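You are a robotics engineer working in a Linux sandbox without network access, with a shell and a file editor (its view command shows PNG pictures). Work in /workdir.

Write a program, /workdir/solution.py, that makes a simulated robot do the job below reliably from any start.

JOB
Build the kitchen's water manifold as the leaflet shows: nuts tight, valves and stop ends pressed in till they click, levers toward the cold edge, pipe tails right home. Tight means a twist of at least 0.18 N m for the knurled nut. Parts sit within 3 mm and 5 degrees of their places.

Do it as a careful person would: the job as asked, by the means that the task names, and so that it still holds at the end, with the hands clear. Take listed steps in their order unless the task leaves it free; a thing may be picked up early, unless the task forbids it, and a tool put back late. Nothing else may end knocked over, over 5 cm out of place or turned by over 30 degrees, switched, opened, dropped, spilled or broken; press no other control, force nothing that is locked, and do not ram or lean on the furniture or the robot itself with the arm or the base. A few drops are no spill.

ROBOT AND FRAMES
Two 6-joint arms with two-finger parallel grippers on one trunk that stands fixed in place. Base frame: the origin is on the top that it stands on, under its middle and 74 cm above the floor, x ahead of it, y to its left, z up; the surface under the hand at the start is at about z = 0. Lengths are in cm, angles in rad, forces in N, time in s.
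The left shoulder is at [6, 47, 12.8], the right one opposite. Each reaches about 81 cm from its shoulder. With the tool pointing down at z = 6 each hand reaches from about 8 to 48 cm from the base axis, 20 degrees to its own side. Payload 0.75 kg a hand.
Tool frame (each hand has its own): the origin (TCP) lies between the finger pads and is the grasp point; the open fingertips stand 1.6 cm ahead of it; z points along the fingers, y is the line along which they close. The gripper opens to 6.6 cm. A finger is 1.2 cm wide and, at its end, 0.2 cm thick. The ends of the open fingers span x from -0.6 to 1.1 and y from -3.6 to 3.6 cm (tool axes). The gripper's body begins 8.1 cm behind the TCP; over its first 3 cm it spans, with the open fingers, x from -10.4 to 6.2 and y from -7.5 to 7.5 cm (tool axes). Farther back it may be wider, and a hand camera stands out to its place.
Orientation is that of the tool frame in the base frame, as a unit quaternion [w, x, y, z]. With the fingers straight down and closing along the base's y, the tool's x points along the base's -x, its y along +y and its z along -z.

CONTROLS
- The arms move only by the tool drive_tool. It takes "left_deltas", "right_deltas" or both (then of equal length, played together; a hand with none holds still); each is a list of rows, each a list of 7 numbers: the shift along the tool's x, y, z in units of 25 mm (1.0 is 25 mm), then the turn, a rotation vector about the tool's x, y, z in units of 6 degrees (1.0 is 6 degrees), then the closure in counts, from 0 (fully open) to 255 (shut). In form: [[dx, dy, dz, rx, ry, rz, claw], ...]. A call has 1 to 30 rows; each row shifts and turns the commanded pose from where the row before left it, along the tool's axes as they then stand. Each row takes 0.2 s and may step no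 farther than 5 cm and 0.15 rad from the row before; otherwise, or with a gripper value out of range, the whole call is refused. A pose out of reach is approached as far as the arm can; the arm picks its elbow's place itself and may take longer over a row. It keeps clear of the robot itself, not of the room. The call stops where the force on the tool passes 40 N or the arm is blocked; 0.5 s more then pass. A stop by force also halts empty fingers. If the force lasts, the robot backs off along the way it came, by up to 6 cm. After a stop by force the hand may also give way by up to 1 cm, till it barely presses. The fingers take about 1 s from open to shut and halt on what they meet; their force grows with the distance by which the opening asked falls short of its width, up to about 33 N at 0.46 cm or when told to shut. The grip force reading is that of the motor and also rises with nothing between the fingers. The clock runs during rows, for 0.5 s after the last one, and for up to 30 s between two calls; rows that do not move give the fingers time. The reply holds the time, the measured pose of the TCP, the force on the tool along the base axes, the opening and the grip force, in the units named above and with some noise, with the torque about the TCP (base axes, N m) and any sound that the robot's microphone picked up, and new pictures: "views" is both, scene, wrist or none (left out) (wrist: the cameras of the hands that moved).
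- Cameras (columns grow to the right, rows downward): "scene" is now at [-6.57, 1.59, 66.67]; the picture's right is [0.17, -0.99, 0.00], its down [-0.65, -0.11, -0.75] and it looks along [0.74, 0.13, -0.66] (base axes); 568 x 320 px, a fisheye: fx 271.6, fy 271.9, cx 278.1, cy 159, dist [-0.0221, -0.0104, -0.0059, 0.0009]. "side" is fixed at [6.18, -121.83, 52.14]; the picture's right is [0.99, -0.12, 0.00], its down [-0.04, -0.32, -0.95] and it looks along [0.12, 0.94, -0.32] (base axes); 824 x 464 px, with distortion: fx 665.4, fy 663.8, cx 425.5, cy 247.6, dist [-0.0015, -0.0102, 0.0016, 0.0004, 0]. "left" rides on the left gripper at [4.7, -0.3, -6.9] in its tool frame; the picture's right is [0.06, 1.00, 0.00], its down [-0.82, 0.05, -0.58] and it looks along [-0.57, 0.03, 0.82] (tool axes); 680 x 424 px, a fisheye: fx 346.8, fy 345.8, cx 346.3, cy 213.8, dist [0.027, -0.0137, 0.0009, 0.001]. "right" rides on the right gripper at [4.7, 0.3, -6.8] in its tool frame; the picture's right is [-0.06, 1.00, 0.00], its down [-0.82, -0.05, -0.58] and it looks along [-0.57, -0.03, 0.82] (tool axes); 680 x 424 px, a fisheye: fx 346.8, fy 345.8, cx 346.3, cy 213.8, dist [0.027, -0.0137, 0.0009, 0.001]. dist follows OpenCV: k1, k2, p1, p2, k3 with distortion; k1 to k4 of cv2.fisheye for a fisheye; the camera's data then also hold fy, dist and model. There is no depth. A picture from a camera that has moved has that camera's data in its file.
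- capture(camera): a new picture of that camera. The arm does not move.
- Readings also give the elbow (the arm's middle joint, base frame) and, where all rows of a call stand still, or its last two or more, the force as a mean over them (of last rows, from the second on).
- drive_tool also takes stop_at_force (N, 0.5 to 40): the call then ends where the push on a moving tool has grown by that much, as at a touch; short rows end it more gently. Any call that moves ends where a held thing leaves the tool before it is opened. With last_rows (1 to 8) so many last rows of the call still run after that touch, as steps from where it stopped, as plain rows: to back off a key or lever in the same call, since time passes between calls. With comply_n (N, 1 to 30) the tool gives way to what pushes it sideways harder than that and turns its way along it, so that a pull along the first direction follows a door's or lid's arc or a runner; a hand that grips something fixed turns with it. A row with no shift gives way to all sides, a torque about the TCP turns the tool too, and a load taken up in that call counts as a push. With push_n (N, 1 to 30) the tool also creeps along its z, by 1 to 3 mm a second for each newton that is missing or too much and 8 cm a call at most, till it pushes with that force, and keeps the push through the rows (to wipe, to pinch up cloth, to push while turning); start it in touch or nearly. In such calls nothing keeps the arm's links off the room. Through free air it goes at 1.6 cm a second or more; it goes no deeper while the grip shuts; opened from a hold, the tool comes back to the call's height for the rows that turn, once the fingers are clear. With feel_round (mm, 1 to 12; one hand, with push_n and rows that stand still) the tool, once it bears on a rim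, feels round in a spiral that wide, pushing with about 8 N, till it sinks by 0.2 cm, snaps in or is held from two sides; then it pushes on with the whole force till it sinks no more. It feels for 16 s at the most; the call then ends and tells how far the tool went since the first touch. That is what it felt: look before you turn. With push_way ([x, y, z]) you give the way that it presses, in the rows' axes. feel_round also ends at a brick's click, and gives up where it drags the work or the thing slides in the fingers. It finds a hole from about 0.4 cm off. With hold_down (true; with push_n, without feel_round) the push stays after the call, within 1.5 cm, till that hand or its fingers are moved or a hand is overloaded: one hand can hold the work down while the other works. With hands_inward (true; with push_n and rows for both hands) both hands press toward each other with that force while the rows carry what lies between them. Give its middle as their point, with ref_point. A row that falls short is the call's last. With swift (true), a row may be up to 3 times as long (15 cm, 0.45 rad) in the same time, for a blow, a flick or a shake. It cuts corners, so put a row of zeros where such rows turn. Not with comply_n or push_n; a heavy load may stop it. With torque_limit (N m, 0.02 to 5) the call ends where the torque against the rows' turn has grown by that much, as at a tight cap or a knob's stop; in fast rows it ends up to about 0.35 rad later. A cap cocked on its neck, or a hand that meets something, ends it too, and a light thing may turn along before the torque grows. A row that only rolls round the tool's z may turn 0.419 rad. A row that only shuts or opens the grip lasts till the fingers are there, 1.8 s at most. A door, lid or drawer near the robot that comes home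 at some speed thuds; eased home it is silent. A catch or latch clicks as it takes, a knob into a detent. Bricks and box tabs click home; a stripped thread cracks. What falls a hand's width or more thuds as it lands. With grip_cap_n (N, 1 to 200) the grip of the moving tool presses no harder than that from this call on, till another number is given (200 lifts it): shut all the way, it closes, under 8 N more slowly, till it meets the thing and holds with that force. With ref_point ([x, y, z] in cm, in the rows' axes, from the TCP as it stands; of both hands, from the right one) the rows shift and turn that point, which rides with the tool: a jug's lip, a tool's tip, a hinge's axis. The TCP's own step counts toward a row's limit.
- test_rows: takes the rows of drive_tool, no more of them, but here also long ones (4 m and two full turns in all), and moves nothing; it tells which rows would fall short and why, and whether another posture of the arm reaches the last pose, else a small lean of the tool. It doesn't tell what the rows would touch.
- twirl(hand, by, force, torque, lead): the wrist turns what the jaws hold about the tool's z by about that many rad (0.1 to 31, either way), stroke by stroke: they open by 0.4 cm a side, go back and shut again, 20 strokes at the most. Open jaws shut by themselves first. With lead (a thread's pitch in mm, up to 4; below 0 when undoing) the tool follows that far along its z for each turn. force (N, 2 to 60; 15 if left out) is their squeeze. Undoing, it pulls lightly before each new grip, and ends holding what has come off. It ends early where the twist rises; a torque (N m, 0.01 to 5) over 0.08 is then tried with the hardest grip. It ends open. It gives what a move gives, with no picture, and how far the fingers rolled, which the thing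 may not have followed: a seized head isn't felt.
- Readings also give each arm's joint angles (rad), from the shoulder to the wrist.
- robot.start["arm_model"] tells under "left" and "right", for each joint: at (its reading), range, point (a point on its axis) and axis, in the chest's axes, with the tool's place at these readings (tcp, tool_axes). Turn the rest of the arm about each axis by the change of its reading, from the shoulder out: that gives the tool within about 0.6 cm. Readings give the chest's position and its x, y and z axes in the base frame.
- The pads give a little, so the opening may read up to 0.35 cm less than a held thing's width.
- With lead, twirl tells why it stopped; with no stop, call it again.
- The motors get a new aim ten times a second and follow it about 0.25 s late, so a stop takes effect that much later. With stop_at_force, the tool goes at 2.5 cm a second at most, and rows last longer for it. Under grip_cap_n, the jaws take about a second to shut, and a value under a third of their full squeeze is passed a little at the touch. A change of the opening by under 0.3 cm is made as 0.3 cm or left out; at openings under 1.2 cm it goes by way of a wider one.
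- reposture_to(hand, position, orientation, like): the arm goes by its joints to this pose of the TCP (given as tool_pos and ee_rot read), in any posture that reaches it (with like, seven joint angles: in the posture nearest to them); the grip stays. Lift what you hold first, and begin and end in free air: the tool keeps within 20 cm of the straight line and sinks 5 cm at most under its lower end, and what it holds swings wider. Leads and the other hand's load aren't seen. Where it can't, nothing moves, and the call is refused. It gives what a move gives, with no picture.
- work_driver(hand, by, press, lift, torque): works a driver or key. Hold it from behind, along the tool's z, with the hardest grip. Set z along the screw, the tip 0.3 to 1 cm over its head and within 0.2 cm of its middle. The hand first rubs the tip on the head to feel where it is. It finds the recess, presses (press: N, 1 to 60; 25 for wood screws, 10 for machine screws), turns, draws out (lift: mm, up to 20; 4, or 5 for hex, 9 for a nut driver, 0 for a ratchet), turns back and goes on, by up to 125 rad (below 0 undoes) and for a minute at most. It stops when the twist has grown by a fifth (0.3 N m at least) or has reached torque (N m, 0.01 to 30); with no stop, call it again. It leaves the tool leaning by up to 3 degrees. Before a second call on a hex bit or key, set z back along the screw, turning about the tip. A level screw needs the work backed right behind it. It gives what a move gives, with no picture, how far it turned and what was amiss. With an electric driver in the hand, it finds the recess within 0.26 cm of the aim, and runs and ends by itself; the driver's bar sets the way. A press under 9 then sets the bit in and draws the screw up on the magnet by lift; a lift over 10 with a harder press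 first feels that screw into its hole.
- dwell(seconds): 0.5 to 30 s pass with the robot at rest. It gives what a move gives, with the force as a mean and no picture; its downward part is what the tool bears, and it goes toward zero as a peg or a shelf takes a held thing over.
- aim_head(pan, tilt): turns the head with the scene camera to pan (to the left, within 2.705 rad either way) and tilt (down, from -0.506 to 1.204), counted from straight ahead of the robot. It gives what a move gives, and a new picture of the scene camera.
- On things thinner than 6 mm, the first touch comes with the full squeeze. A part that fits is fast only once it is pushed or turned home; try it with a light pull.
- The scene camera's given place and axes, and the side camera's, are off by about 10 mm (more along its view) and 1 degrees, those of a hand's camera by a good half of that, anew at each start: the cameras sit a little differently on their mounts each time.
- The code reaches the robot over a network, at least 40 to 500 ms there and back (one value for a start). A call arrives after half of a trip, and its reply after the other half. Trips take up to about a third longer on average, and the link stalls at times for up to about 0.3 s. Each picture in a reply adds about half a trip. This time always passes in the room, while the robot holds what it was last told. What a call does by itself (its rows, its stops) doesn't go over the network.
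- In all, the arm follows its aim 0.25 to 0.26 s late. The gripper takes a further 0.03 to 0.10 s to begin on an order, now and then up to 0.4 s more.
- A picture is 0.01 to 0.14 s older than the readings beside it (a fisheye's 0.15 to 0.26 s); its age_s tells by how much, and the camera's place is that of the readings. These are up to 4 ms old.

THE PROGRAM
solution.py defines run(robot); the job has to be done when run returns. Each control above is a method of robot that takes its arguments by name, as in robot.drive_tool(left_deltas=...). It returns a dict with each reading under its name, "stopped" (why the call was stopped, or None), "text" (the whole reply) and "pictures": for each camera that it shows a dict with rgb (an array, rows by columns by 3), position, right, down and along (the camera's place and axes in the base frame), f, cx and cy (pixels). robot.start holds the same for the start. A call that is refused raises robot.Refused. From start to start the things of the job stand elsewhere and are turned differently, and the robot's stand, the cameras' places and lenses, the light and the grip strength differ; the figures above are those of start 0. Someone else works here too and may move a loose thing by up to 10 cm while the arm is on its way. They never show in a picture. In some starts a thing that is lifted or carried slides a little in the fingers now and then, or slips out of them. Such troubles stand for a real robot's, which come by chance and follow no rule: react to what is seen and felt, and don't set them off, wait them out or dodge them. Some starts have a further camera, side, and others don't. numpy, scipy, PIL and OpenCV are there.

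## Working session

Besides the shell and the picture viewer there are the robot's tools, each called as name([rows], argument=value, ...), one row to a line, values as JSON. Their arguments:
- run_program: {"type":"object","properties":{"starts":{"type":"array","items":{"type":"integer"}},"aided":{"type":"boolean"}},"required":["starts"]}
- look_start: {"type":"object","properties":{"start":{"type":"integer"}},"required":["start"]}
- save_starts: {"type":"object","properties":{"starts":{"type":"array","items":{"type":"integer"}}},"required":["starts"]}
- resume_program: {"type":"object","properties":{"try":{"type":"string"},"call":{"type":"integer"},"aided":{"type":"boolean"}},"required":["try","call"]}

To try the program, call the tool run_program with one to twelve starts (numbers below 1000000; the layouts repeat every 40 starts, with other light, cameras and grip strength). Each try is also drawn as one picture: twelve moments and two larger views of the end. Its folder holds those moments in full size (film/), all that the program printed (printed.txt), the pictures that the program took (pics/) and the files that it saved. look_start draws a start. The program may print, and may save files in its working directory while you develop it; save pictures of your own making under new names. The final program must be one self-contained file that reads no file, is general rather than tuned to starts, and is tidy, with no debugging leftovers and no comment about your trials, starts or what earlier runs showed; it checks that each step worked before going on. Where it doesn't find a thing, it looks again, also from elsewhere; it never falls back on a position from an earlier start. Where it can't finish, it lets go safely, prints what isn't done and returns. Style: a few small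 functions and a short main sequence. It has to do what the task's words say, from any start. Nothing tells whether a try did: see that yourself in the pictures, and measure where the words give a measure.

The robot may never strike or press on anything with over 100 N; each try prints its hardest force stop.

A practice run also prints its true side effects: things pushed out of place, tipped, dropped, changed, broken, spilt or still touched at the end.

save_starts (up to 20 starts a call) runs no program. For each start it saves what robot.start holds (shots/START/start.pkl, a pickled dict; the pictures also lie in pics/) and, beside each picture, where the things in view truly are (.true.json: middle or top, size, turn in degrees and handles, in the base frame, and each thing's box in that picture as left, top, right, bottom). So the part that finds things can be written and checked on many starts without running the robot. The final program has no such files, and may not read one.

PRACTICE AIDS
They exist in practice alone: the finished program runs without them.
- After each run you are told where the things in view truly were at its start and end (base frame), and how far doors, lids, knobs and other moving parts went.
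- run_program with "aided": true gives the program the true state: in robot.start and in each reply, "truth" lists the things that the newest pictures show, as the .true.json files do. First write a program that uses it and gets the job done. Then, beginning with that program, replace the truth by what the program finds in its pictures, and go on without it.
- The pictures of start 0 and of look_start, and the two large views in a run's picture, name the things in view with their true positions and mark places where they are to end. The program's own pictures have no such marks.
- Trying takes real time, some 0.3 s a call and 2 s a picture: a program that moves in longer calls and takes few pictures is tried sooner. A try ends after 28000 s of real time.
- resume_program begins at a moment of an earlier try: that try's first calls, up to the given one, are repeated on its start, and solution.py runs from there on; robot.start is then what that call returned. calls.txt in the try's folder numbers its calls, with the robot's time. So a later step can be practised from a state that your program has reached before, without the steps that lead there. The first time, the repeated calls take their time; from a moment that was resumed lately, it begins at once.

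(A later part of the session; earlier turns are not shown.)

```bash
cd /workdir; cat src/k_job.py src/z_main.py
```

```text
# ---------------------------------------------------------------- the job

PATIENCE, NUT_POST = 9, 2.3


def clicked(bench):
    return any(arm.clicked for arm in bench.arms)


def targets(bench, seat, part):
    """The poses in which the part fits the seat. A nut may start with a slight lean."""
    pose, leans = bench.seat_pose(seat), [np.eye(4)]
    for arm in bench.arms if seat.name == "nut" else []:
        axis = np.cross(unit((inv(pose) @ shift(*arm.shoulder))[:3, 3] * (1, 1, 0)), -UP)
        leans += [turn(*axis * angle * DEG) for angle in (2, 4, 6)]
    poses = np.concatenate([pose @ lean @ KINDS[seat.name].symmetry for lean in leans])
    return poses[[np.argmin([norm(gap(pose, part.pose)) for pose in poses])]] if bench.seat_of(part) else poses


def choose(bench):
    """The next seat and its part: one that has entered its seat, one that is in hand, or the easiest to bring."""
    parts, costs = [arm.held for arm in bench.arms if arm.held] or bench.loose, {}
    for part in filter(bench.seat_of, parts):
        return bench.seat_of(part), part
    for seat in bench.due_seats():
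        if min(costs.values(), default=np.inf) > 2 * REGRIP:
            costs |= {(seat, part): Route(bench, part, targets(bench, seat, part)).plan()[0]
                      for part in parts if part.name == seat.name}
    if min(costs.values(), default=np.inf) == np.inf:
        raise Mishap(f"no {bench.due_seats()[0].name} is to be had")
    return min(costs, key=costs.get)


def free_rolls(bench, arm, tool):
    """The ends of the longest roll that the hand can make about its axis without coming near anything."""
    relief, now = Relief(bench.obstacles(arm.held)), arm.wound(arm.joints_for(tool))
    rolls = np.linspace(-2.8, 2.8, 57)
    free = [relief.headroom(apply(tool @ turn(z=roll - now), skin(HAND_BODY, 1.5)), 0.9).min() > 0 for roll in rolls]
    first, last = max(np.flatnonzero(np.diff(np.r_[0, free, 0])).reshape(-1, 2), key=np.ptp, default=(0, 0))
    if last - first < 5:
        raise Mishap("there is no room to turn the nut")
    return rolls[first], rolls[last - 1]


def proves_tight(arm):
    """Turns on by tiny steps, and tells whether the twist stays well above what is asked."""
    twists = [0, 0]
    while len(twists) < 18 and min(twists[-2:]) < 0.34:
        arm.nudge(0.025)
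        twists.append(arm.twist)
    note("  twists", np.array(twists), arm.opening)
    return np.minimum(twists[1:], twists[:-1]).max() > 0.26


def start_nut(bench, arm, seat, place, first, last):
    """Sets the held nut on its stud and turns it about its own axis till it has caught. Returns its true place."""
    for _ in range(3):
        place = place @ turn(z=arm.wound(arm.joints_for(place @ arm.hold)) - first)
        place = enter(bench, arm, place, bench.assembly(), seat.force, seat.short)
        arm.move(shift(z=-0.3) @ arm.pose)
        arm.wind(last, inv(arm.hold)[:3, 3], torque_limit=0.15)
        if withstands_pull(arm):
            return place
        arm.move(shift(z=2) @ arm.pose, pace=1.0)
    raise Mishap("the nut does not catch the thread")


def flank(arm, post):
    """Brings the open fingers round the nut: low enough to hold it, and clear of the clamp under it."""
    post = post @ turn(z=arm.wound(arm.joints) - arm.wound(arm.joints_for(post))) @ shift(-0.1)
    for _ in range(4):
        miss = (arm.pose - post)[:3, 3]
        note("  flank", miss)
        if norm(miss[:2]) < 0.27 and abs(miss[2]) < 0.22:
            return
        arm.settle(post, UP, 0.15, slack=0.15)
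        arm.bear(0)
    if abs(arm.pose - post)[2, 3] > 0.35:
        raise Mishap("the fingers do not come round the nut")


def drawn_in(arm, post):
    """Slackens the arm that grips the nut. Returns the post, moved to where the fingers have drawn the hand."""
    arm.bear(0)
    if abs(arm.opening + 0.08 - arm.width) > 0.22:
        raise Mishap("the fingers are not on the nut")
    closing = arm.pose[:3, 1]
    return shift(*closing * (closing @ (arm.pose - post)[:3, 3])) @ post


def screw_on(bench, arm, seat, place):
    """Turns the held nut down, stroke by stroke, till it is tight right from the start of a stroke."""
    first, last = free_rolls(bench, arm, place @ arm.hold)
    if not (bench.seat_of(arm.held) and withstands_pull(arm)):
        place = start_nut(bench, arm, seat, place, first, last)
    arm.held.pose, arm.held = shift(z=0.4) @ bench.seat_pose(seat), None
    post = place @ hand_pose((0, 0, NUT_POST), 0)
    for _ in range(int(80 / (last - first)) + 3):
        post = drawn_in(arm, post)
        arm.grip(arm.width + 1.5 * SPARE)
        flank(arm, post)
        arm.wind(first)
        flank(arm, post)
        arm.grip(0)
        post = drawn_in(arm, post)
        stopped = arm.wind(last, torque_limit=0.12) or arm.twist > 0.17
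        note("  stroke", (arm.pose - post)[:3, 3], (post - place)[:2, 3], arm.twist, arm.opening, stopped, arm.wound(arm.joints) - first)
        if stopped and arm.wound(arm.joints) < first + 0.6 and proves_tight(arm):
            return
    raise Mishap("the nut does not get tight")


def bed(bench, arm, seat, place):
    """Lowers a manifold into its cradles clear of their high end wall, and then slides it up to that wall."""
    goal = enter(bench, arm, place @ shift(-0.3), bench.assembly(), seat.force, seat.short) @ shift(0.5) @ arm.hold
    for _ in range(3):
        arm.bear(0)
        arm.move(shift(z=min(0.2, arm.pose[2, 3] - goal[2, 3])) @ goal, pace=0.2)
        sink(arm, goal, seat.force)
        if gap(goal @ inv(arm.hold), arm.held.pose)[3] > -0.25:
            break


def put_in(bench, arm, seat, place):
    """Lets the held part down into its seat, or sets it right if it has entered that already."""
    if bench.seat_of(arm.held):
        sink(arm, place @ arm.hold, seat.force)
    else:
        place = enter(bench, arm, place, bench.assembly(), seat.force, seat.short)
    if seat.step >= PUSH_FITS:
        shove(arm, place @ arm.hold)


def press_home(bench, arm, seat, part):
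    """Presses on the part's rim with both fingertips."""
    tool, top = arm.pose_at(arm.aim), apply(part.pose, (0, 0, part.high[2]))
    tip, proud = np.array([0.4 - np.clip(6 * tool[2, 0], -0.45, 0.45), 0, 1.6]), part.pose[2, 3] - seat.z
    goal = shift(*top - proud * UP - apply(tool, tip)) @ tool
    arm.grip(1.2 if seat.name == "pipe" else 1.7)
    arm.settle(shift(z=proud + 0.8) @ goal, UP, 0.1, tip)
    sink(arm, goal, 8)
    with suppress(Mishap):
        shove(arm, goal)
    arm.bear(0)
    arm.move(shift(z=proud + 0.8) @ goal, pace=0.6)
    arm.grip(part.high[0] * 2 + SPARE)
    part.pose = bench.seat_pose(seat)


def inspect(bench, seat, part, view):
    """Finds how the part sits in its seat; returns how far it is off its place."""
    bench.locate([*bench.assembly(), part], view)
    seen = best_fit(part, view, bench.things(part), (0.02, 0.02, 0.03, 0.5, 0.5, 0.3), part.pose)
    if seen.support < 0.35 or not bench.seat_of(seen):
        raise Mishap(f"the {part.name} is not in its seat")
    part.pose = seen.pose @ lever_turn(seen, view, bench.things(part))
    miss = gap(bench.seat_pose(seat), part.pose)
    note("RESULT", *seat[1:4], seen.support, seen.seen, miss / U)
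    return miss


def is_home(bench, arm, seat, part):
    """Draws the hand back from the part that it has let go, and tells whether that is right down in its seat."""
    place = bench.seat_pose(seat)
    part.pose = shift(z=np.clip(part.pose[2, 3] - place[2, 3], 0, 1)) @ place
    arm.move(arm.pose_at(arm.aim) @ shift(z=-6.5), rest=2, views="wrist")
    miss = inspect(bench, seat, part, View(arm))
    return miss[5] + abs(miss[1]) * part.high[0] < seat.high if seat.high else clicked(bench)


def is_square(bench, seat, part):
    if "valve" in part.name:
        inspect(bench, seat, part, from_cold_edge(bench, part))
    return abs(gap(bench.seat_pose(seat), part.pose)[2]) < 3 * DEG or len(KINDS[part.name].symmetry) > 2


def seat_part(bench, seat, part):
    arm, place = carry(bench, part, targets(bench, seat, part))
    {1: bed, NUTS: screw_on}.get(seat.step, put_in)(bench, arm, seat, place)
    release(arm, 2.5 * way_up(arm.pose))
    for presses in range(3):
        if is_home(bench, arm, seat, part):
            return
        if seat.step < PUSH_FITS or presses == 2:
            raise Mishap(f"the {part.name} is not home")
        press_home(bench, arm, seat, part)


def install(bench):
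    seat, part = choose(bench)
    for _ in range(3):
        seat_part(bench, seat, part)
        if is_square(bench, seat, part):
            return bench.accept(seat, part)
    raise Mishap(f"the {part.name} is not square")


def clear_hands(bench, keep):
    """Draws the hands back from the work. A part that is not in a seat is kept in hand, or else laid down."""
    for arm in sorted(bench.arms, key=lambda arm: bool(arm.held)):
        if arm.held and not bench.seat_of(arm.held):
            arm.bear(0)
            arm.move(shift(z=3) @ arm.pose, pace=1.0)
            if keep:
                continue
            lay_down(bench, arm)
        elif not arm.at_home():
            arm.width = max(arm.opening, arm.width * bool(arm.held))
            release(arm, -9 * arm.pose[:3, 2])
        travel(bench, arm, arm.home)


def work(bench):
    """Gets ready, as far as that is needed at first or after a mishap, and fits the next part."""
    if bench.failures:
        clear_hands(bench, keep=bench.failures % 4)
    if not bench.plate:
        bench.plate = calibrate(bench.arms)
        calibrated(bench)
    if not bench.rack or bench.failures and not any(arm.held for arm in bench.arms):
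        survey(bench)
        checkpoint(bench)
    install(bench)


def build(bench):
    refused = bench.arms[0].robot.Refused
    while len(bench.fitted) < len(SEATS) and bench.failures < PATIENCE:
        try:
            work(bench)
            bench.failures = 0
        except (Mishap, refused) as mishap:
            print("Trying again:", mishap)
            note("MISHAP", mishap)
            bench.failures += 1
        checkpoint(bench)
    with suppress(Mishap, refused):
        clear_hands(bench, keep=False)
    left = [seat.name for seat in SEATS if seat not in bench.fitted]
    print("Not fitted: " + ", ".join(left) if left else "The manifold is built.")


def run(robot):
    build(Bench([Arm(robot, "left"), Arm(robot, "right")]))
```

```bash
cd /workdir; cat src/e_arm.py src/h_bench.py
```

```text
# ---------------------------------------------------------------- arms

UPPER, FORE, HAND, CRANK = np.hypot(5.95, 30), 30.0, 19.975, np.arctan2(5.95, 30)
JOINT_LOW = np.array([-2.9, -1.2, 0.45, -2.2, 0.3, -2.98])
JOINT_HIGH = np.array([2.9, 1.18, 2.8, 2.2, 2.14, 2.98])
DRAG = np.array([0.17, 0.96, 0.35, 0.14, 0.19, 0.2]) * DEG
HOOK = np.array([0.9, 1.0, 1.2, 1.1, 1.1, 1.1]) * DEG
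STIFFNESS = np.array([100, 290, 370, 50, 60, 12]) * 100.0
SHOULDER = np.array([0, 1, 0, 0, 0, 0])
ROW_UNITS = np.array([6 * DEG] * 3 + [2.5] * 3)
OVERREACH, MOST_TRIM, TRIM_GAIN = 0.07, 2 * DEG, 0.6 + 0.4 * SHOULDER
FULL_OPENING, CAMERA = 6.6, np.array([4.7, 0, -6.8])


def lower_limits(load):
    """The joints' lower limits. With a manifold the elbow has to stay well bent, or its friction reads as a blow."""
    return JOINT_LOW + (0, 0, 0.4 * bool(load and "manifold" in load.name), 0, 0, 0)


class Arm:
    """One arm. Its readings are corrected by joint offsets and a camera mount that calibrate() finds,
    and its commands lead each joint by the friction that it drags and the load that bends it."""

    def __init__(self, robot, side):
        self.robot, self.side, self.sign = robot, side, 1 if side == "left" else -1
        self.shoulder, self.home = np.array([6.0, 47.0 * self.sign, 12.8]), hand_pose((34, 52 * self.sign, 27), 0)
        self.offsets, self.mount = np.zeros(6), np.eye(4)
        self.claw, self.held, self.hold, self.width, self.clicked = 0, None, None, 0.0, False
        self.take(robot.start)
        self.restart()

    def take(self, reply):
        w, x, y, z = reply[self.side + "_ee_rot"]
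        self.reading = shift(*reply[self.side + "_tool_pos"]) @ turn(*Rotation.from_quat([x, y, z, w]).as_rotvec())
        self.joints = np.delete(reply[self.side + "_joint angles"], 2)
        self.opening, self.reply = reply[self.side + "_opening"], reply
        self.twist = -self.reading[:3, 2] @ reply[self.side + "_wrist_torque"]
        self.force = np.array(reply[self.side + "_force"])
        self.clicked |= any(line.startswith("heard") and "snap" in line for line in reply["text"].splitlines())
        if self.held:
            self.held.pose = self.pose @ inv(self.hold)

    def restart(self):
        self.command, self.aim, self.known = self.reading, self.joints, False
        self.lead, self.trim, self.press = np.zeros(6), np.zeros(6), 0.0

    def heed(self, reply):
        """Takes the reply to a move; returns why the arm stopped short, or None."""
        self.take(reply)
        if reply["stopped"]:
            note("  STOP", reply["stopped"][:70], self.pose[:3, 3])
            self.restart()
        if self.held and self.opening < self.width - 0.6:
            name, self.held = self.held.name, None
            raise Mishap(f"the {name} slipped out of the fingers")
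        return reply["stopped"]

    def reposture(self, command):
        """Goes by the joints to a command that is near; returns whether the robot has taken it."""
        x, y, z, w = Rotation.from_matrix(command[:3, :3]).as_quat()
        try:
            reply = self.robot.reposture_to(hand=self.side, position=command[:3, 3].tolist(),
                                            orientation=[w, x, y, z], like=np.insert(self.joints, 2, 0).tolist())
        except self.robot.Refused as why:
            note("  REFUSED", str(why)[:200])
            return False
        self.command = command
        self.heed(reply)
        return True

    def align(self):
        """Tells the robot the command afresh, as it drifts over many rows and is lost at a stop."""
        if not self.known:
            self.command, self.known = self.reading, True
        self.reposture(self.command)

    def forward(self, q):
        s = -self.sign
        return (shift(*self.shoulder) @ turn(z=s * q[0]) @ turn(y=q[1]) @ shift(5.95, 0, 30) @ turn(y=q[2])
                @ shift(z=FORE) @ turn(z=s * q[3]) @ turn(y=q[4]) @ turn(z=s * q[5]) @ shift(z=HAND))

    def pose_at(self, q):
        return self.forward(q + self.offsets)

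    def joints_for(self, poses):
        x, y, z = np.moveaxis(poses[..., :3, 3] - HAND * poses[..., :3, 2] - self.shoulder, -1, 0)
        swing, s = np.arctan2(y, x), -self.sign
        bend = np.arccos(np.clip((x * x + y * y + z * z - UPPER ** 2 - FORE ** 2) / (2 * UPPER * FORE), -1, 1))
        rise = np.arctan2(np.hypot(x, y), z) - np.arctan2(FORE * np.sin(bend), UPPER + FORE * np.cos(bend))
        east, north, up = np.moveaxis(poses[..., :3, :3], (-2, -1), (0, 1))
        out, across = east * np.cos(swing) + north * np.sin(swing), north * np.cos(swing) - east * np.sin(swing)
        cos, sin = np.cos(rise + bend), np.sin(rise + bend)
        under, along = out * cos - up * sin, out * sin + up * cos
        return np.stack([s * swing, rise - CRANK, bend + CRANK, s * np.arctan2(across[2], under[2]),
                         np.arccos(np.clip(along[2], -1, 1)), s * np.arctan2(along[1], -along[0])], -1) - self.offsets

    def room(self, poses, load=None):
        """How far (rad) the joints stay inside their working range at these poses; below 0 is out of reach."""
        q = self.joints_for(poses)
        return np.minimum(q - lower_limits(load), JOINT_HIGH - q).min(-1)

    def within_reach(self, pose, slack=0.0):
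        """The pose, drawn toward the shoulder if the arm is too short for it."""
        inward = unit((self.shoulder - pose[:3, 3]) * (1, 1, 0))
        least = lower_limits(self.held)[2] - slack
        while self.joints_for(pose)[2] < least and inward @ (self.shoulder - pose[:3, 3]) > 20:
            pose = shift(*inward / 4) @ pose
        return pose

    def sag(self, q, press=0.0):
        """How far the arm's weight, less the force with which it presses down, bends each joint."""
        def energy(q):
            tool = self.pose_at(q)
            return 480 * np.cos(q[1] + CRANK) + (10.6 - press) * tool[2, 3] - 8.1 * HAND * tool[2, 2]
        return (energy(q) - np.array([energy(q + nudge) for nudge in 1e-4 * np.eye(6)])) / 1e-4 / STIFFNESS

    def correction(self, q):
        return self.pose_at(q) @ inv(self.forward(q))

    @property
    def pose(self):
        return self.correction(self.joints) @ self.reading

    def at_home(self):
        return norm(self.pose[:3, 3] - self.home[:3, 3]) < 5

    def path(self, goals, pace=3.0):
        """Joint angles, a row each, along straight lines through the goals where the joints allow it."""
        rows = [self.aim]
        for goal in goals:
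            a, b, start = rows[-1], self.joints_for(goal), self.pose_at(rows[-1])
            count = int(np.ceil(max(norm(goal[:3, 3] - start[:3, 3]) / pace, abs(b - a).sum() / 0.25,
                                    norm(gap(start, goal)[:3]) / 0.1, abs(b - a)[5] / 0.1, 1)))
            shares = np.linspace(0, 1, count + 1)[1:, None]
            swung = a + shares * (b - a)
            straight = np.array([self.pose_at(q) for q in swung])
            straight[:, :3, 3] = start[:3, 3] + shares * (goal[:3, 3] - start[:3, 3])
            rows += list(self.joints_for(straight) if self.room(straight).min() > -0.05 else swung)
        return rows[1:]

    def drive(self, rows, views="none", **options):
        deltas = {self.side + "_deltas": [[*map(float, row), self.claw] for row in rows]}
        return self.heed(self.robot.drive_tool(**deltas, views=views, **options))

    def aim_at(self, q):
        """Takes the joint angles as the new aim; returns the command that gets the arm there.
        A joint that gives way to its load drags the more, the greater that load is."""
        self.lead, self.aim = np.clip(self.lead + (q - self.aim) / (0.15 * DEG), -1, 1), q
        strain = 0.3 * self.sag(q) - 0.27 * DEG * SHOULDER
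        return self.forward(q + DRAG * self.lead + strain * (1 + self.lead) + self.trim - self.sag(q, self.press))

    def glide(self, q):
        """Goes by the joints to angles that are near, which is more exact than going by rows."""
        self.known = True
        if not self.reposture(self.aim_at(q)):
            self.follow([q])
        elif not self.known:
            raise Mishap(f"the {self.side} arm met something")

    def follow(self, path, rest=0, views="none", **options):
        """Goes along the joint angles. Returns whether the torque limit, if one is given, ended the move."""
        if not self.known:
            self.align()
        rows = []
        for q in [*path, *[path[-1]] * rest]:
            first, six = self.command, gap(self.command, self.aim_at(q))
            count = int(np.ceil(max(norm(six[:3]) / 0.145, norm(six[3:]) / 4.8, 1)))
            for share in np.linspace(0, 1, count + 1)[1:]:
                rows.append(np.roll(gap(self.command, first @ step(share * six)) / ROW_UNITS, 3))
                self.command = first @ step(share * six)
        for first in range(0, len(rows), 30):
            if stop := self.drive(rows[first:first + 30], views if first + 30 >= len(rows) else "none", **options):
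                if "torque grew" not in stop:
                    raise Mishap(f"the {self.side} arm met something")
                return True
        return False

    def move(self, *goals, pace=3.0, **options):
        self.follow(self.path([self.within_reach(goal, OVERREACH) for goal in goals], pace), **options)

    def settle(self, goal, way, tolerance, point=(0, 0, 0), slack=0.3):
        """Brings a point of the tool to its place, within the tolerance across the way and the slack along it,
        with each joint ready to go on against the way. While it misses, it backs off along the way and comes again."""
        if self.room(goal, self.held) < -OVERREACH:
            raise Mishap(f"the {self.side} arm does not reach its place")
        q = self.joints_for(goal)
        away = q - self.joints_for(shift(*-way) @ goal)
        self.follow(self.path([goal], 1.2))
        for _ in range(4):
            miss = apply(self.pose, point) - apply(goal, point)
            note("  settle", miss, (q - self.joints) / DEG, self.trim / DEG)
            if norm(np.cross(miss, way)) < tolerance and abs(miss @ way) < slack:
                break
            hook = np.maximum(HOOK, abs(away)) * np.where(abs(away) > 0.2 * DEG, np.sign(away), np.where(self.lead > 0, -1, 1))
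            shortfall = (q - self.joints) * (self.lead * hook < -0.5 * HOOK)
            self.trim = np.clip(self.trim + TRIM_GAIN * shortfall, -MOST_TRIM, MOST_TRIM)
            for share in 1, 0.3, 0:
                self.glide(q + share * hook)
        if norm(apply(self.pose, point) - apply(goal, point)) > 0.8:
            raise Mishap(f"the {self.side} arm does not get to its place")

    def wound(self, q):
        """How far the hand is rolled in the sense that tightens."""
        return -self.sign * q[5]

    def wind(self, angle, about=(0, 0, 0), **options):
        """Rolls the hand to this angle, keeping a point of the tool where it is."""
        end, centre = np.r_[self.aim[:5], -self.sign * angle], apply(self.pose_at(self.aim), about)
        poses = map(self.pose_at, np.linspace(self.aim, end, 2 + int(norm(end - self.aim) / 0.13))[1:])
        return self.follow([self.joints_for(shift(*centre - apply(pose, about)) @ pose) for pose in poses], **options)

    def nudge(self, angle):
        """Turns the command a little about the hand's axis."""
        self.command = self.command @ turn(z=angle)
        self.drive([(0, 0, 0, 0, 0, angle / ROW_UNITS[0])])

    def bear(self, force):
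        """Presses straight down with this force, and no other, from where the hand stands.
        Only the shoulder is led past its friction, so the other joints hold still."""
        self.aim = np.where(SHOULDER, self.joints, self.aim) if self.press and force else self.joints
        self.lead, self.trim, self.press = np.sign(force) * SHOULDER, np.zeros(6), force
        self.follow([self.aim], rest=1)

    def grip(self, opening, views="none"):
        self.claw = int(round(255 * np.clip(1 - opening / FULL_OPENING, 0, 1)))
        self.drive(np.zeros((2, 6)), views)


# ---------------------------------------------------------------- the bench and what is on it

# A seat's place is given on the plate. A part that is let down into it with the force may stop this much short.
# It is home when it looks no more than this much too high or, where no such height is given, when it has clicked.
NUTS, PUSH_FITS = 3, 4
Seat = namedtuple("Seat", "step name x y z yaw force short high")
SEATS = ([Seat(1, name, 0, y, FLOOR, 0, 6, 0.55, 0.28) for name, y in (("hot manifold", ROW), ("cold manifold", -ROW))]
         + [Seat(2, "clamp", x, 0, 3.1, np.pi / 2, 7, 0.5, 0.42) for x in (-STUD, STUD)]
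         + [Seat(3, "nut", x, 0, 4.5, 0, 7, 1.4, 0.72) for x in (-STUD, STUD)]
         + [Seat(4, name, x, y, 4.28, 0, 12, 0.92, None)
            for name, y in (("red valve", ROW), ("blue valve", -ROW)) for x in PORTS[:3]]
         + [Seat(5, "stop end", PORTS[3], y, 4.28, 0, 12, 0.92, None) for y in (ROW, -ROW)]
         + [Seat(6, "pipe", x, y, 8.3, 0, 7, 0.8, 0.3) for y in (ROW, -ROW) for x in PORTS[:3]])

AREA = ((8, 56), (-60, 64))
LOOKOUTS = {"left": [(43, 50, -90), (29, 53, -90), (32, 40, -90), (32, 27, -80), (24, 12, -55), (32, 4, -20),
                     (29, 34, -20), (42, 43, 0)],
            "right": [(27, -48, 85), (27, -35, 90), (27, -22, 80), (24, -6, 60), (32, -12, -30), (25, -24, 35), (29, -40, 10)]}
ROBOT = ([rod(4.7, (0, 4.5)), rod(3.7, (0, 11))]
         + [block((-20, 2 - k / 2), (-1.9, 1.9), (0, 12 + 1.5 * k)) for k in range(20)]
         + [rod(radius, (0, top), at=shift(6, y)) for y in (47, -47) for radius, top in ((10.3, 2), (9.3, 14), (5, 40))])
TRAY_AND_LEAFLET = ([block((11, 32), (-17, 13), (0, 7)), block((14, 30), (-15, 11), (7, 11))]
                    + [block((17.5 + x, 40), (16, 51), (0, 1.43 * (x + 1))) for x in range(14)])


def middle(thing):
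    return apply(thing.pose, (thing.low + thing.high) / 2)


def upright(thing):
    return thing.pose[2, 2] > 0.9


def lowest(part):
    return apply(part.pose, KINDS[part.name].points)[:, 2].min()


def best_views(views, point, count=3):
    def worth(view):
        return view.sample(view.pixels(point[None, None]), view.clear)[0, 0] * unit(point - view.pose[:3, 3])[2] ** 6
    return sorted(views, key=worth, reverse=True)[:count]


def collides(thing, others):
    """Whether the core of the thing is in one of the others, or the core of one of those in it."""
    return any(b.distance(apply(a.pose, np.linspace(a.low, a.high, 11)[3:8])).min() < 0.1
               for near in others for a, b in ((thing, near), (near, thing)))


class Bench:
    """What is known of the things on the bench."""

    def __init__(self, arms):
        self.arms, self.failures = arms, 0
        self.fixtures = [Thing("robot", ROBOT, np.eye(4))]
        self.plate, self.rack, self.loose, self.fitted = None, None, [], {}

    def assembly(self):
        return [self.plate, *self.fitted.values()]

    def things(self, *but):
        return [thing for thing in [*self.assembly(), self.rack, *self.loose] if thing and thing not in but]

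    def obstacles(self, *but):
        return self.things(*but) + self.fixtures

    def missing(self, name):
        return KINDS[name].count - sum(thing.name == name for thing in self.things())

    def seat_pose(self, seat):
        return self.plate.pose @ shift(seat.x, seat.y, seat.z) @ turn(z=seat.yaw)

    def due_seats(self):
        """The empty seats of the leaflet's first unfinished step, those farthest from the rack's arm first."""
        empty = [seat for seat in SEATS if seat not in self.fitted]
        return sorted((seat for seat in empty if seat.step == empty[0].step),
                      key=lambda seat: -norm(self.seat_pose(seat)[:3, 3] - self.arms[1].shoulder))

    def seat_of(self, part):
        """The due seat that the part has entered, if any."""
        for seat in self.due_seats():
            offset = inv(self.seat_pose(seat)) @ part.pose
            near = norm(offset[:2, 3]) < 0.6 and offset[2, 3] < max(1.15, seat.short)
            if seat.name == part.name and offset[2, 2] > 0.98 and near:
                return seat
        return None

    def accept(self, seat, part):
        self.loose.remove(part)
        self.fitted[seat] = part
        for arm in self.arms:
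            arm.clicked = False

    def holes(self):
        return apply(self.rack.pose, np.insert(HOLES, 2, 0, 1))

    def bare_spots(self, points, relief, margin=1.5):
        """Poses on the bare bench at which the points stay clear of everything by the margin."""
        poses = [self.rack.pose @ shift(x, y) @ turn(z=yaw)
                 for x in range(-15, 16, 3) for y in range(-23, 41, 3) for yaw in turns(30)]
        return np.array([pose for pose in poses if relief.headroom(apply(pose, points), margin).min() > -0.1]).reshape(-1, 4, 4)

    def stands(self, kind, relief):
        """The poses in which a part can be set aside: in an empty hole of the rack, or on the bare bench."""
        if kind.name not in PEG_FEET:
            return self.bare_spots(kind.points, relief)
        spots = self.holes()[relief.headroom(self.holes(), 0.6) > -RACK_TOP - 0.1] + PEG_FEET[kind.name] * UP
        return np.array([shift(*spot) @ turn(z=yaw) for spot in spots for yaw in turns(30)]).reshape(-1, 4, 4)

    def may_rest(self, thing, relief):
        standing = upright(thing) and thing.name in PEG_FEET
        if standing and norm((self.holes() - thing.pose[:3, 3]) / (1, 1, 1.8), axis=1).min() < 1.3:
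            return True
        heights = relief.headroom(apply(thing.pose, KINDS[thing.name].points))
        return abs(heights.min()) < 0.7 if standing else np.median(heights) > 0 and heights.min() < 1.9

    def confirm(self, guess, views):
        """The guess fitted to the views, or None if they do not bear it out or other things hide most of it."""
        views, frame = best_views(views, middle(guess)), shift(*middle(guess))
        thing = fit(guess, views, self.things(), (0.06, 0.06, 0.3, 1, 1, 0.4), 0.67 + guess.high[0] / 30, frame)
        thing.support *= min(1, 1.6 * thing.seen / (1 + sum(len(Edges(view, thing, []).points) for view in views)))
        if thing.support < (0.38 if thing.name == "pipe" and upright(thing) else 0.5) or thing.seen < 40:
            return None
        thing.support += 0.1 * (upright(thing) and thing.name != "clamp")
        thing.pose = shift(z=max(0, -lowest(thing))) @ thing.pose
        return thing

    def candidates(self, kind, views, floor):
        """Parts of the kind that seem to rest at about this height. Places that are surely taken are passed over."""
        relief = Relief(self.obstacles(*self.loose))
        for rest, marks, yaws in kind.rests:
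            shape, sure = Thing(kind.name, kind.solids, shift(z=floor) @ rest), [*self.loose]
            found = search(shape, [(colour, floor + height) for colour, height in marks], views, AREA, yaws, 80)
            guesses = (guess for guess in (shape.at(pose) for _, pose in found)
                       if self.may_rest(guess, relief) and not collides(guess, sure))
            for guess in islice(guesses, kind.count + 4):
                if (thing := self.confirm(guess, views)) and self.may_rest(thing, relief):
                    if thing.support > 0.8:
                        sure.append(thing)
                    yield thing

    def expected(self, former, views):
        """Parts that are still where they were last known to rest, and parts that are in the due seats."""
        relief = Relief(self.obstacles())
        seated = [Thing(seat.name, KINDS[seat.name].solids, shift(z=height) @ self.seat_pose(seat))
                  for seat in self.due_seats() for height in (0, 0.8) if self.failures]
        for guess in former + seated:
            thing = self.confirm(guess, views)
            if thing and (self.seat_of(thing) or guess in former and self.may_rest(thing, relief)):
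                yield thing

    def find_plate(self, views):
        """Follows the plate, with all that is on it, if it was moved."""
        def attempt(pose):
            return fit(whole.at(pose), best_views(views, pose[:3, 3], 2), [], (0.003, 0.003, 0.1, 1, 1, 0.1))

        whole = joined(self.assembly())
        if attempt(whole.pose).support < 0.4:
            area = [(centre - 14, centre + 14) for centre in whole.pose[:2, 3]]
            marks = PLATE_MARKS + [("brass", 2.7)] * bool(self.fitted)
            poses = [whole.pose] + [pose for _, pose in search(whole.at(np.eye(4)), marks, views, area, turns(3), 4)]
            self.displace(self.assembly(), max(map(attempt, poses), key=lambda seen: seen.support).pose)

    def find_rack(self, views):
        shape = Thing("rack", rack(), np.eye(4))
        found = search(shape, [("hole", RACK_TOP + 0.01)], views, ((12, 44), (-48, -8)), np.arange(-20, 21, 2) * DEG, 1)
        if not found:
            raise Mishap("the rack is not to be seen")
        if not self.rack:
            self.fixtures.append(Thing("tray and leaflet", TRAY_AND_LEAFLET, found[0][1]))
        self.rack = shape.at(found[0][1])

    def recognise(self, views):
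        """Takes the best-supported candidates that do not overlap as the loose parts."""
        self.find_plate(views)
        self.find_rack(views)
        former, self.loose = self.loose, []
        for floor in 0, RACK_TOP, 4:
            found = [thing for kind in KINDS.values() if self.missing(kind.name)
                     for thing in self.candidates(kind, views, floor)]
            for thing in sorted([*found, *self.expected(former, views)] if not floor else found, key=lambda thing: -thing.support):
                note("   cand", thing.name, thing.support, thing.seen, middle(thing), thing.pose[2, 2])
                rivals = self.loose if self.seat_of(thing) else self.things(self.rack, self.plate)
                perched = floor and Relief(self.loose).headroom(middle(thing) * (1, 1, 0), 0.3) < 0
                if self.missing(thing.name) and not (perched or collides(thing, rivals)) and self.confirm(thing, views):
                    self.loose.append(thing)
        note("SURVEY missing", {name: self.missing(name) for name in KINDS if self.missing(name)})

    def displace(self, things, pose):
        """Moves the things, as one, so that the first has this pose; returns that motion."""
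        motion = pose @ inv(things[0].pose)
        for thing in things:
            thing.pose = motion @ thing.pose
        return motion

    def locate(self, things, view):
        """Moves the things, which rest on the bench as one, to where the view shows them, as far as it shows that
        surely; returns the motion."""
        whole = joined(things)
        whole.pose = shift(*whole.pose[:3, 3] * (1, 1, 0.4)) @ turn(z=heading(whole.pose[:, 0]))
        seen = best_fit(whole, view, self.things(*things), (0.003, 0.003, 0.03, 0.5, 0.5, 0.1), whole.pose)
        sure = np.linalg.solve(seen.certainty + np.diag([1, 1, 1, 600, 600, 1]), seen.certainty @ gap(whole.pose, seen.pose))
        note("  locate", whole.name, seen.support, seen.seen, gap(whole.pose, seen.pose) / U, sure[3:5])
        if seen.support < 0.35 and seen.seen > 15:
            raise Mishap(f"the {whole.name} is not where it was")
        return self.displace(things, whole.pose @ step(sure))

    def centred(self, place, site, view):
        """The place, moved into line with the bore that is to take the part, if the view shows one there."""
        bores = [(apply(thing.pose, solid.middle), thing, solid) for thing in site for solid in thing.solids
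                 if solid.colour == "hole" and solid.radius > 0.7]
        for centre, host, bore in bores:
            aside = (place[:3, 3] - centre) * (1, 1, 0)
            if norm(aside) < 0.8:
                rim = [solid for solid in host.solids if solid.distance(bore.middle) < 0.25]
                mouth = Thing("mouth", rim, shift(*aside) @ host.pose)
                behind = [Thing("host", [solid for solid in host.solids if solid not in rim], mouth.pose), *self.things(host)]
                seen = fit(mouth, [view], behind, (0.002, 0.002, 0.002, 0.2, 0.2, 0.02), 0.4, shift(*centre))
                note("  mouth", seen.support, seen.seen, (seen.pose - mouth.pose)[:3, 3])
                if seen.support > 0.6:
                    return shift(*apply(seen.pose, bore.middle) - centre - aside) @ place
        return place
```

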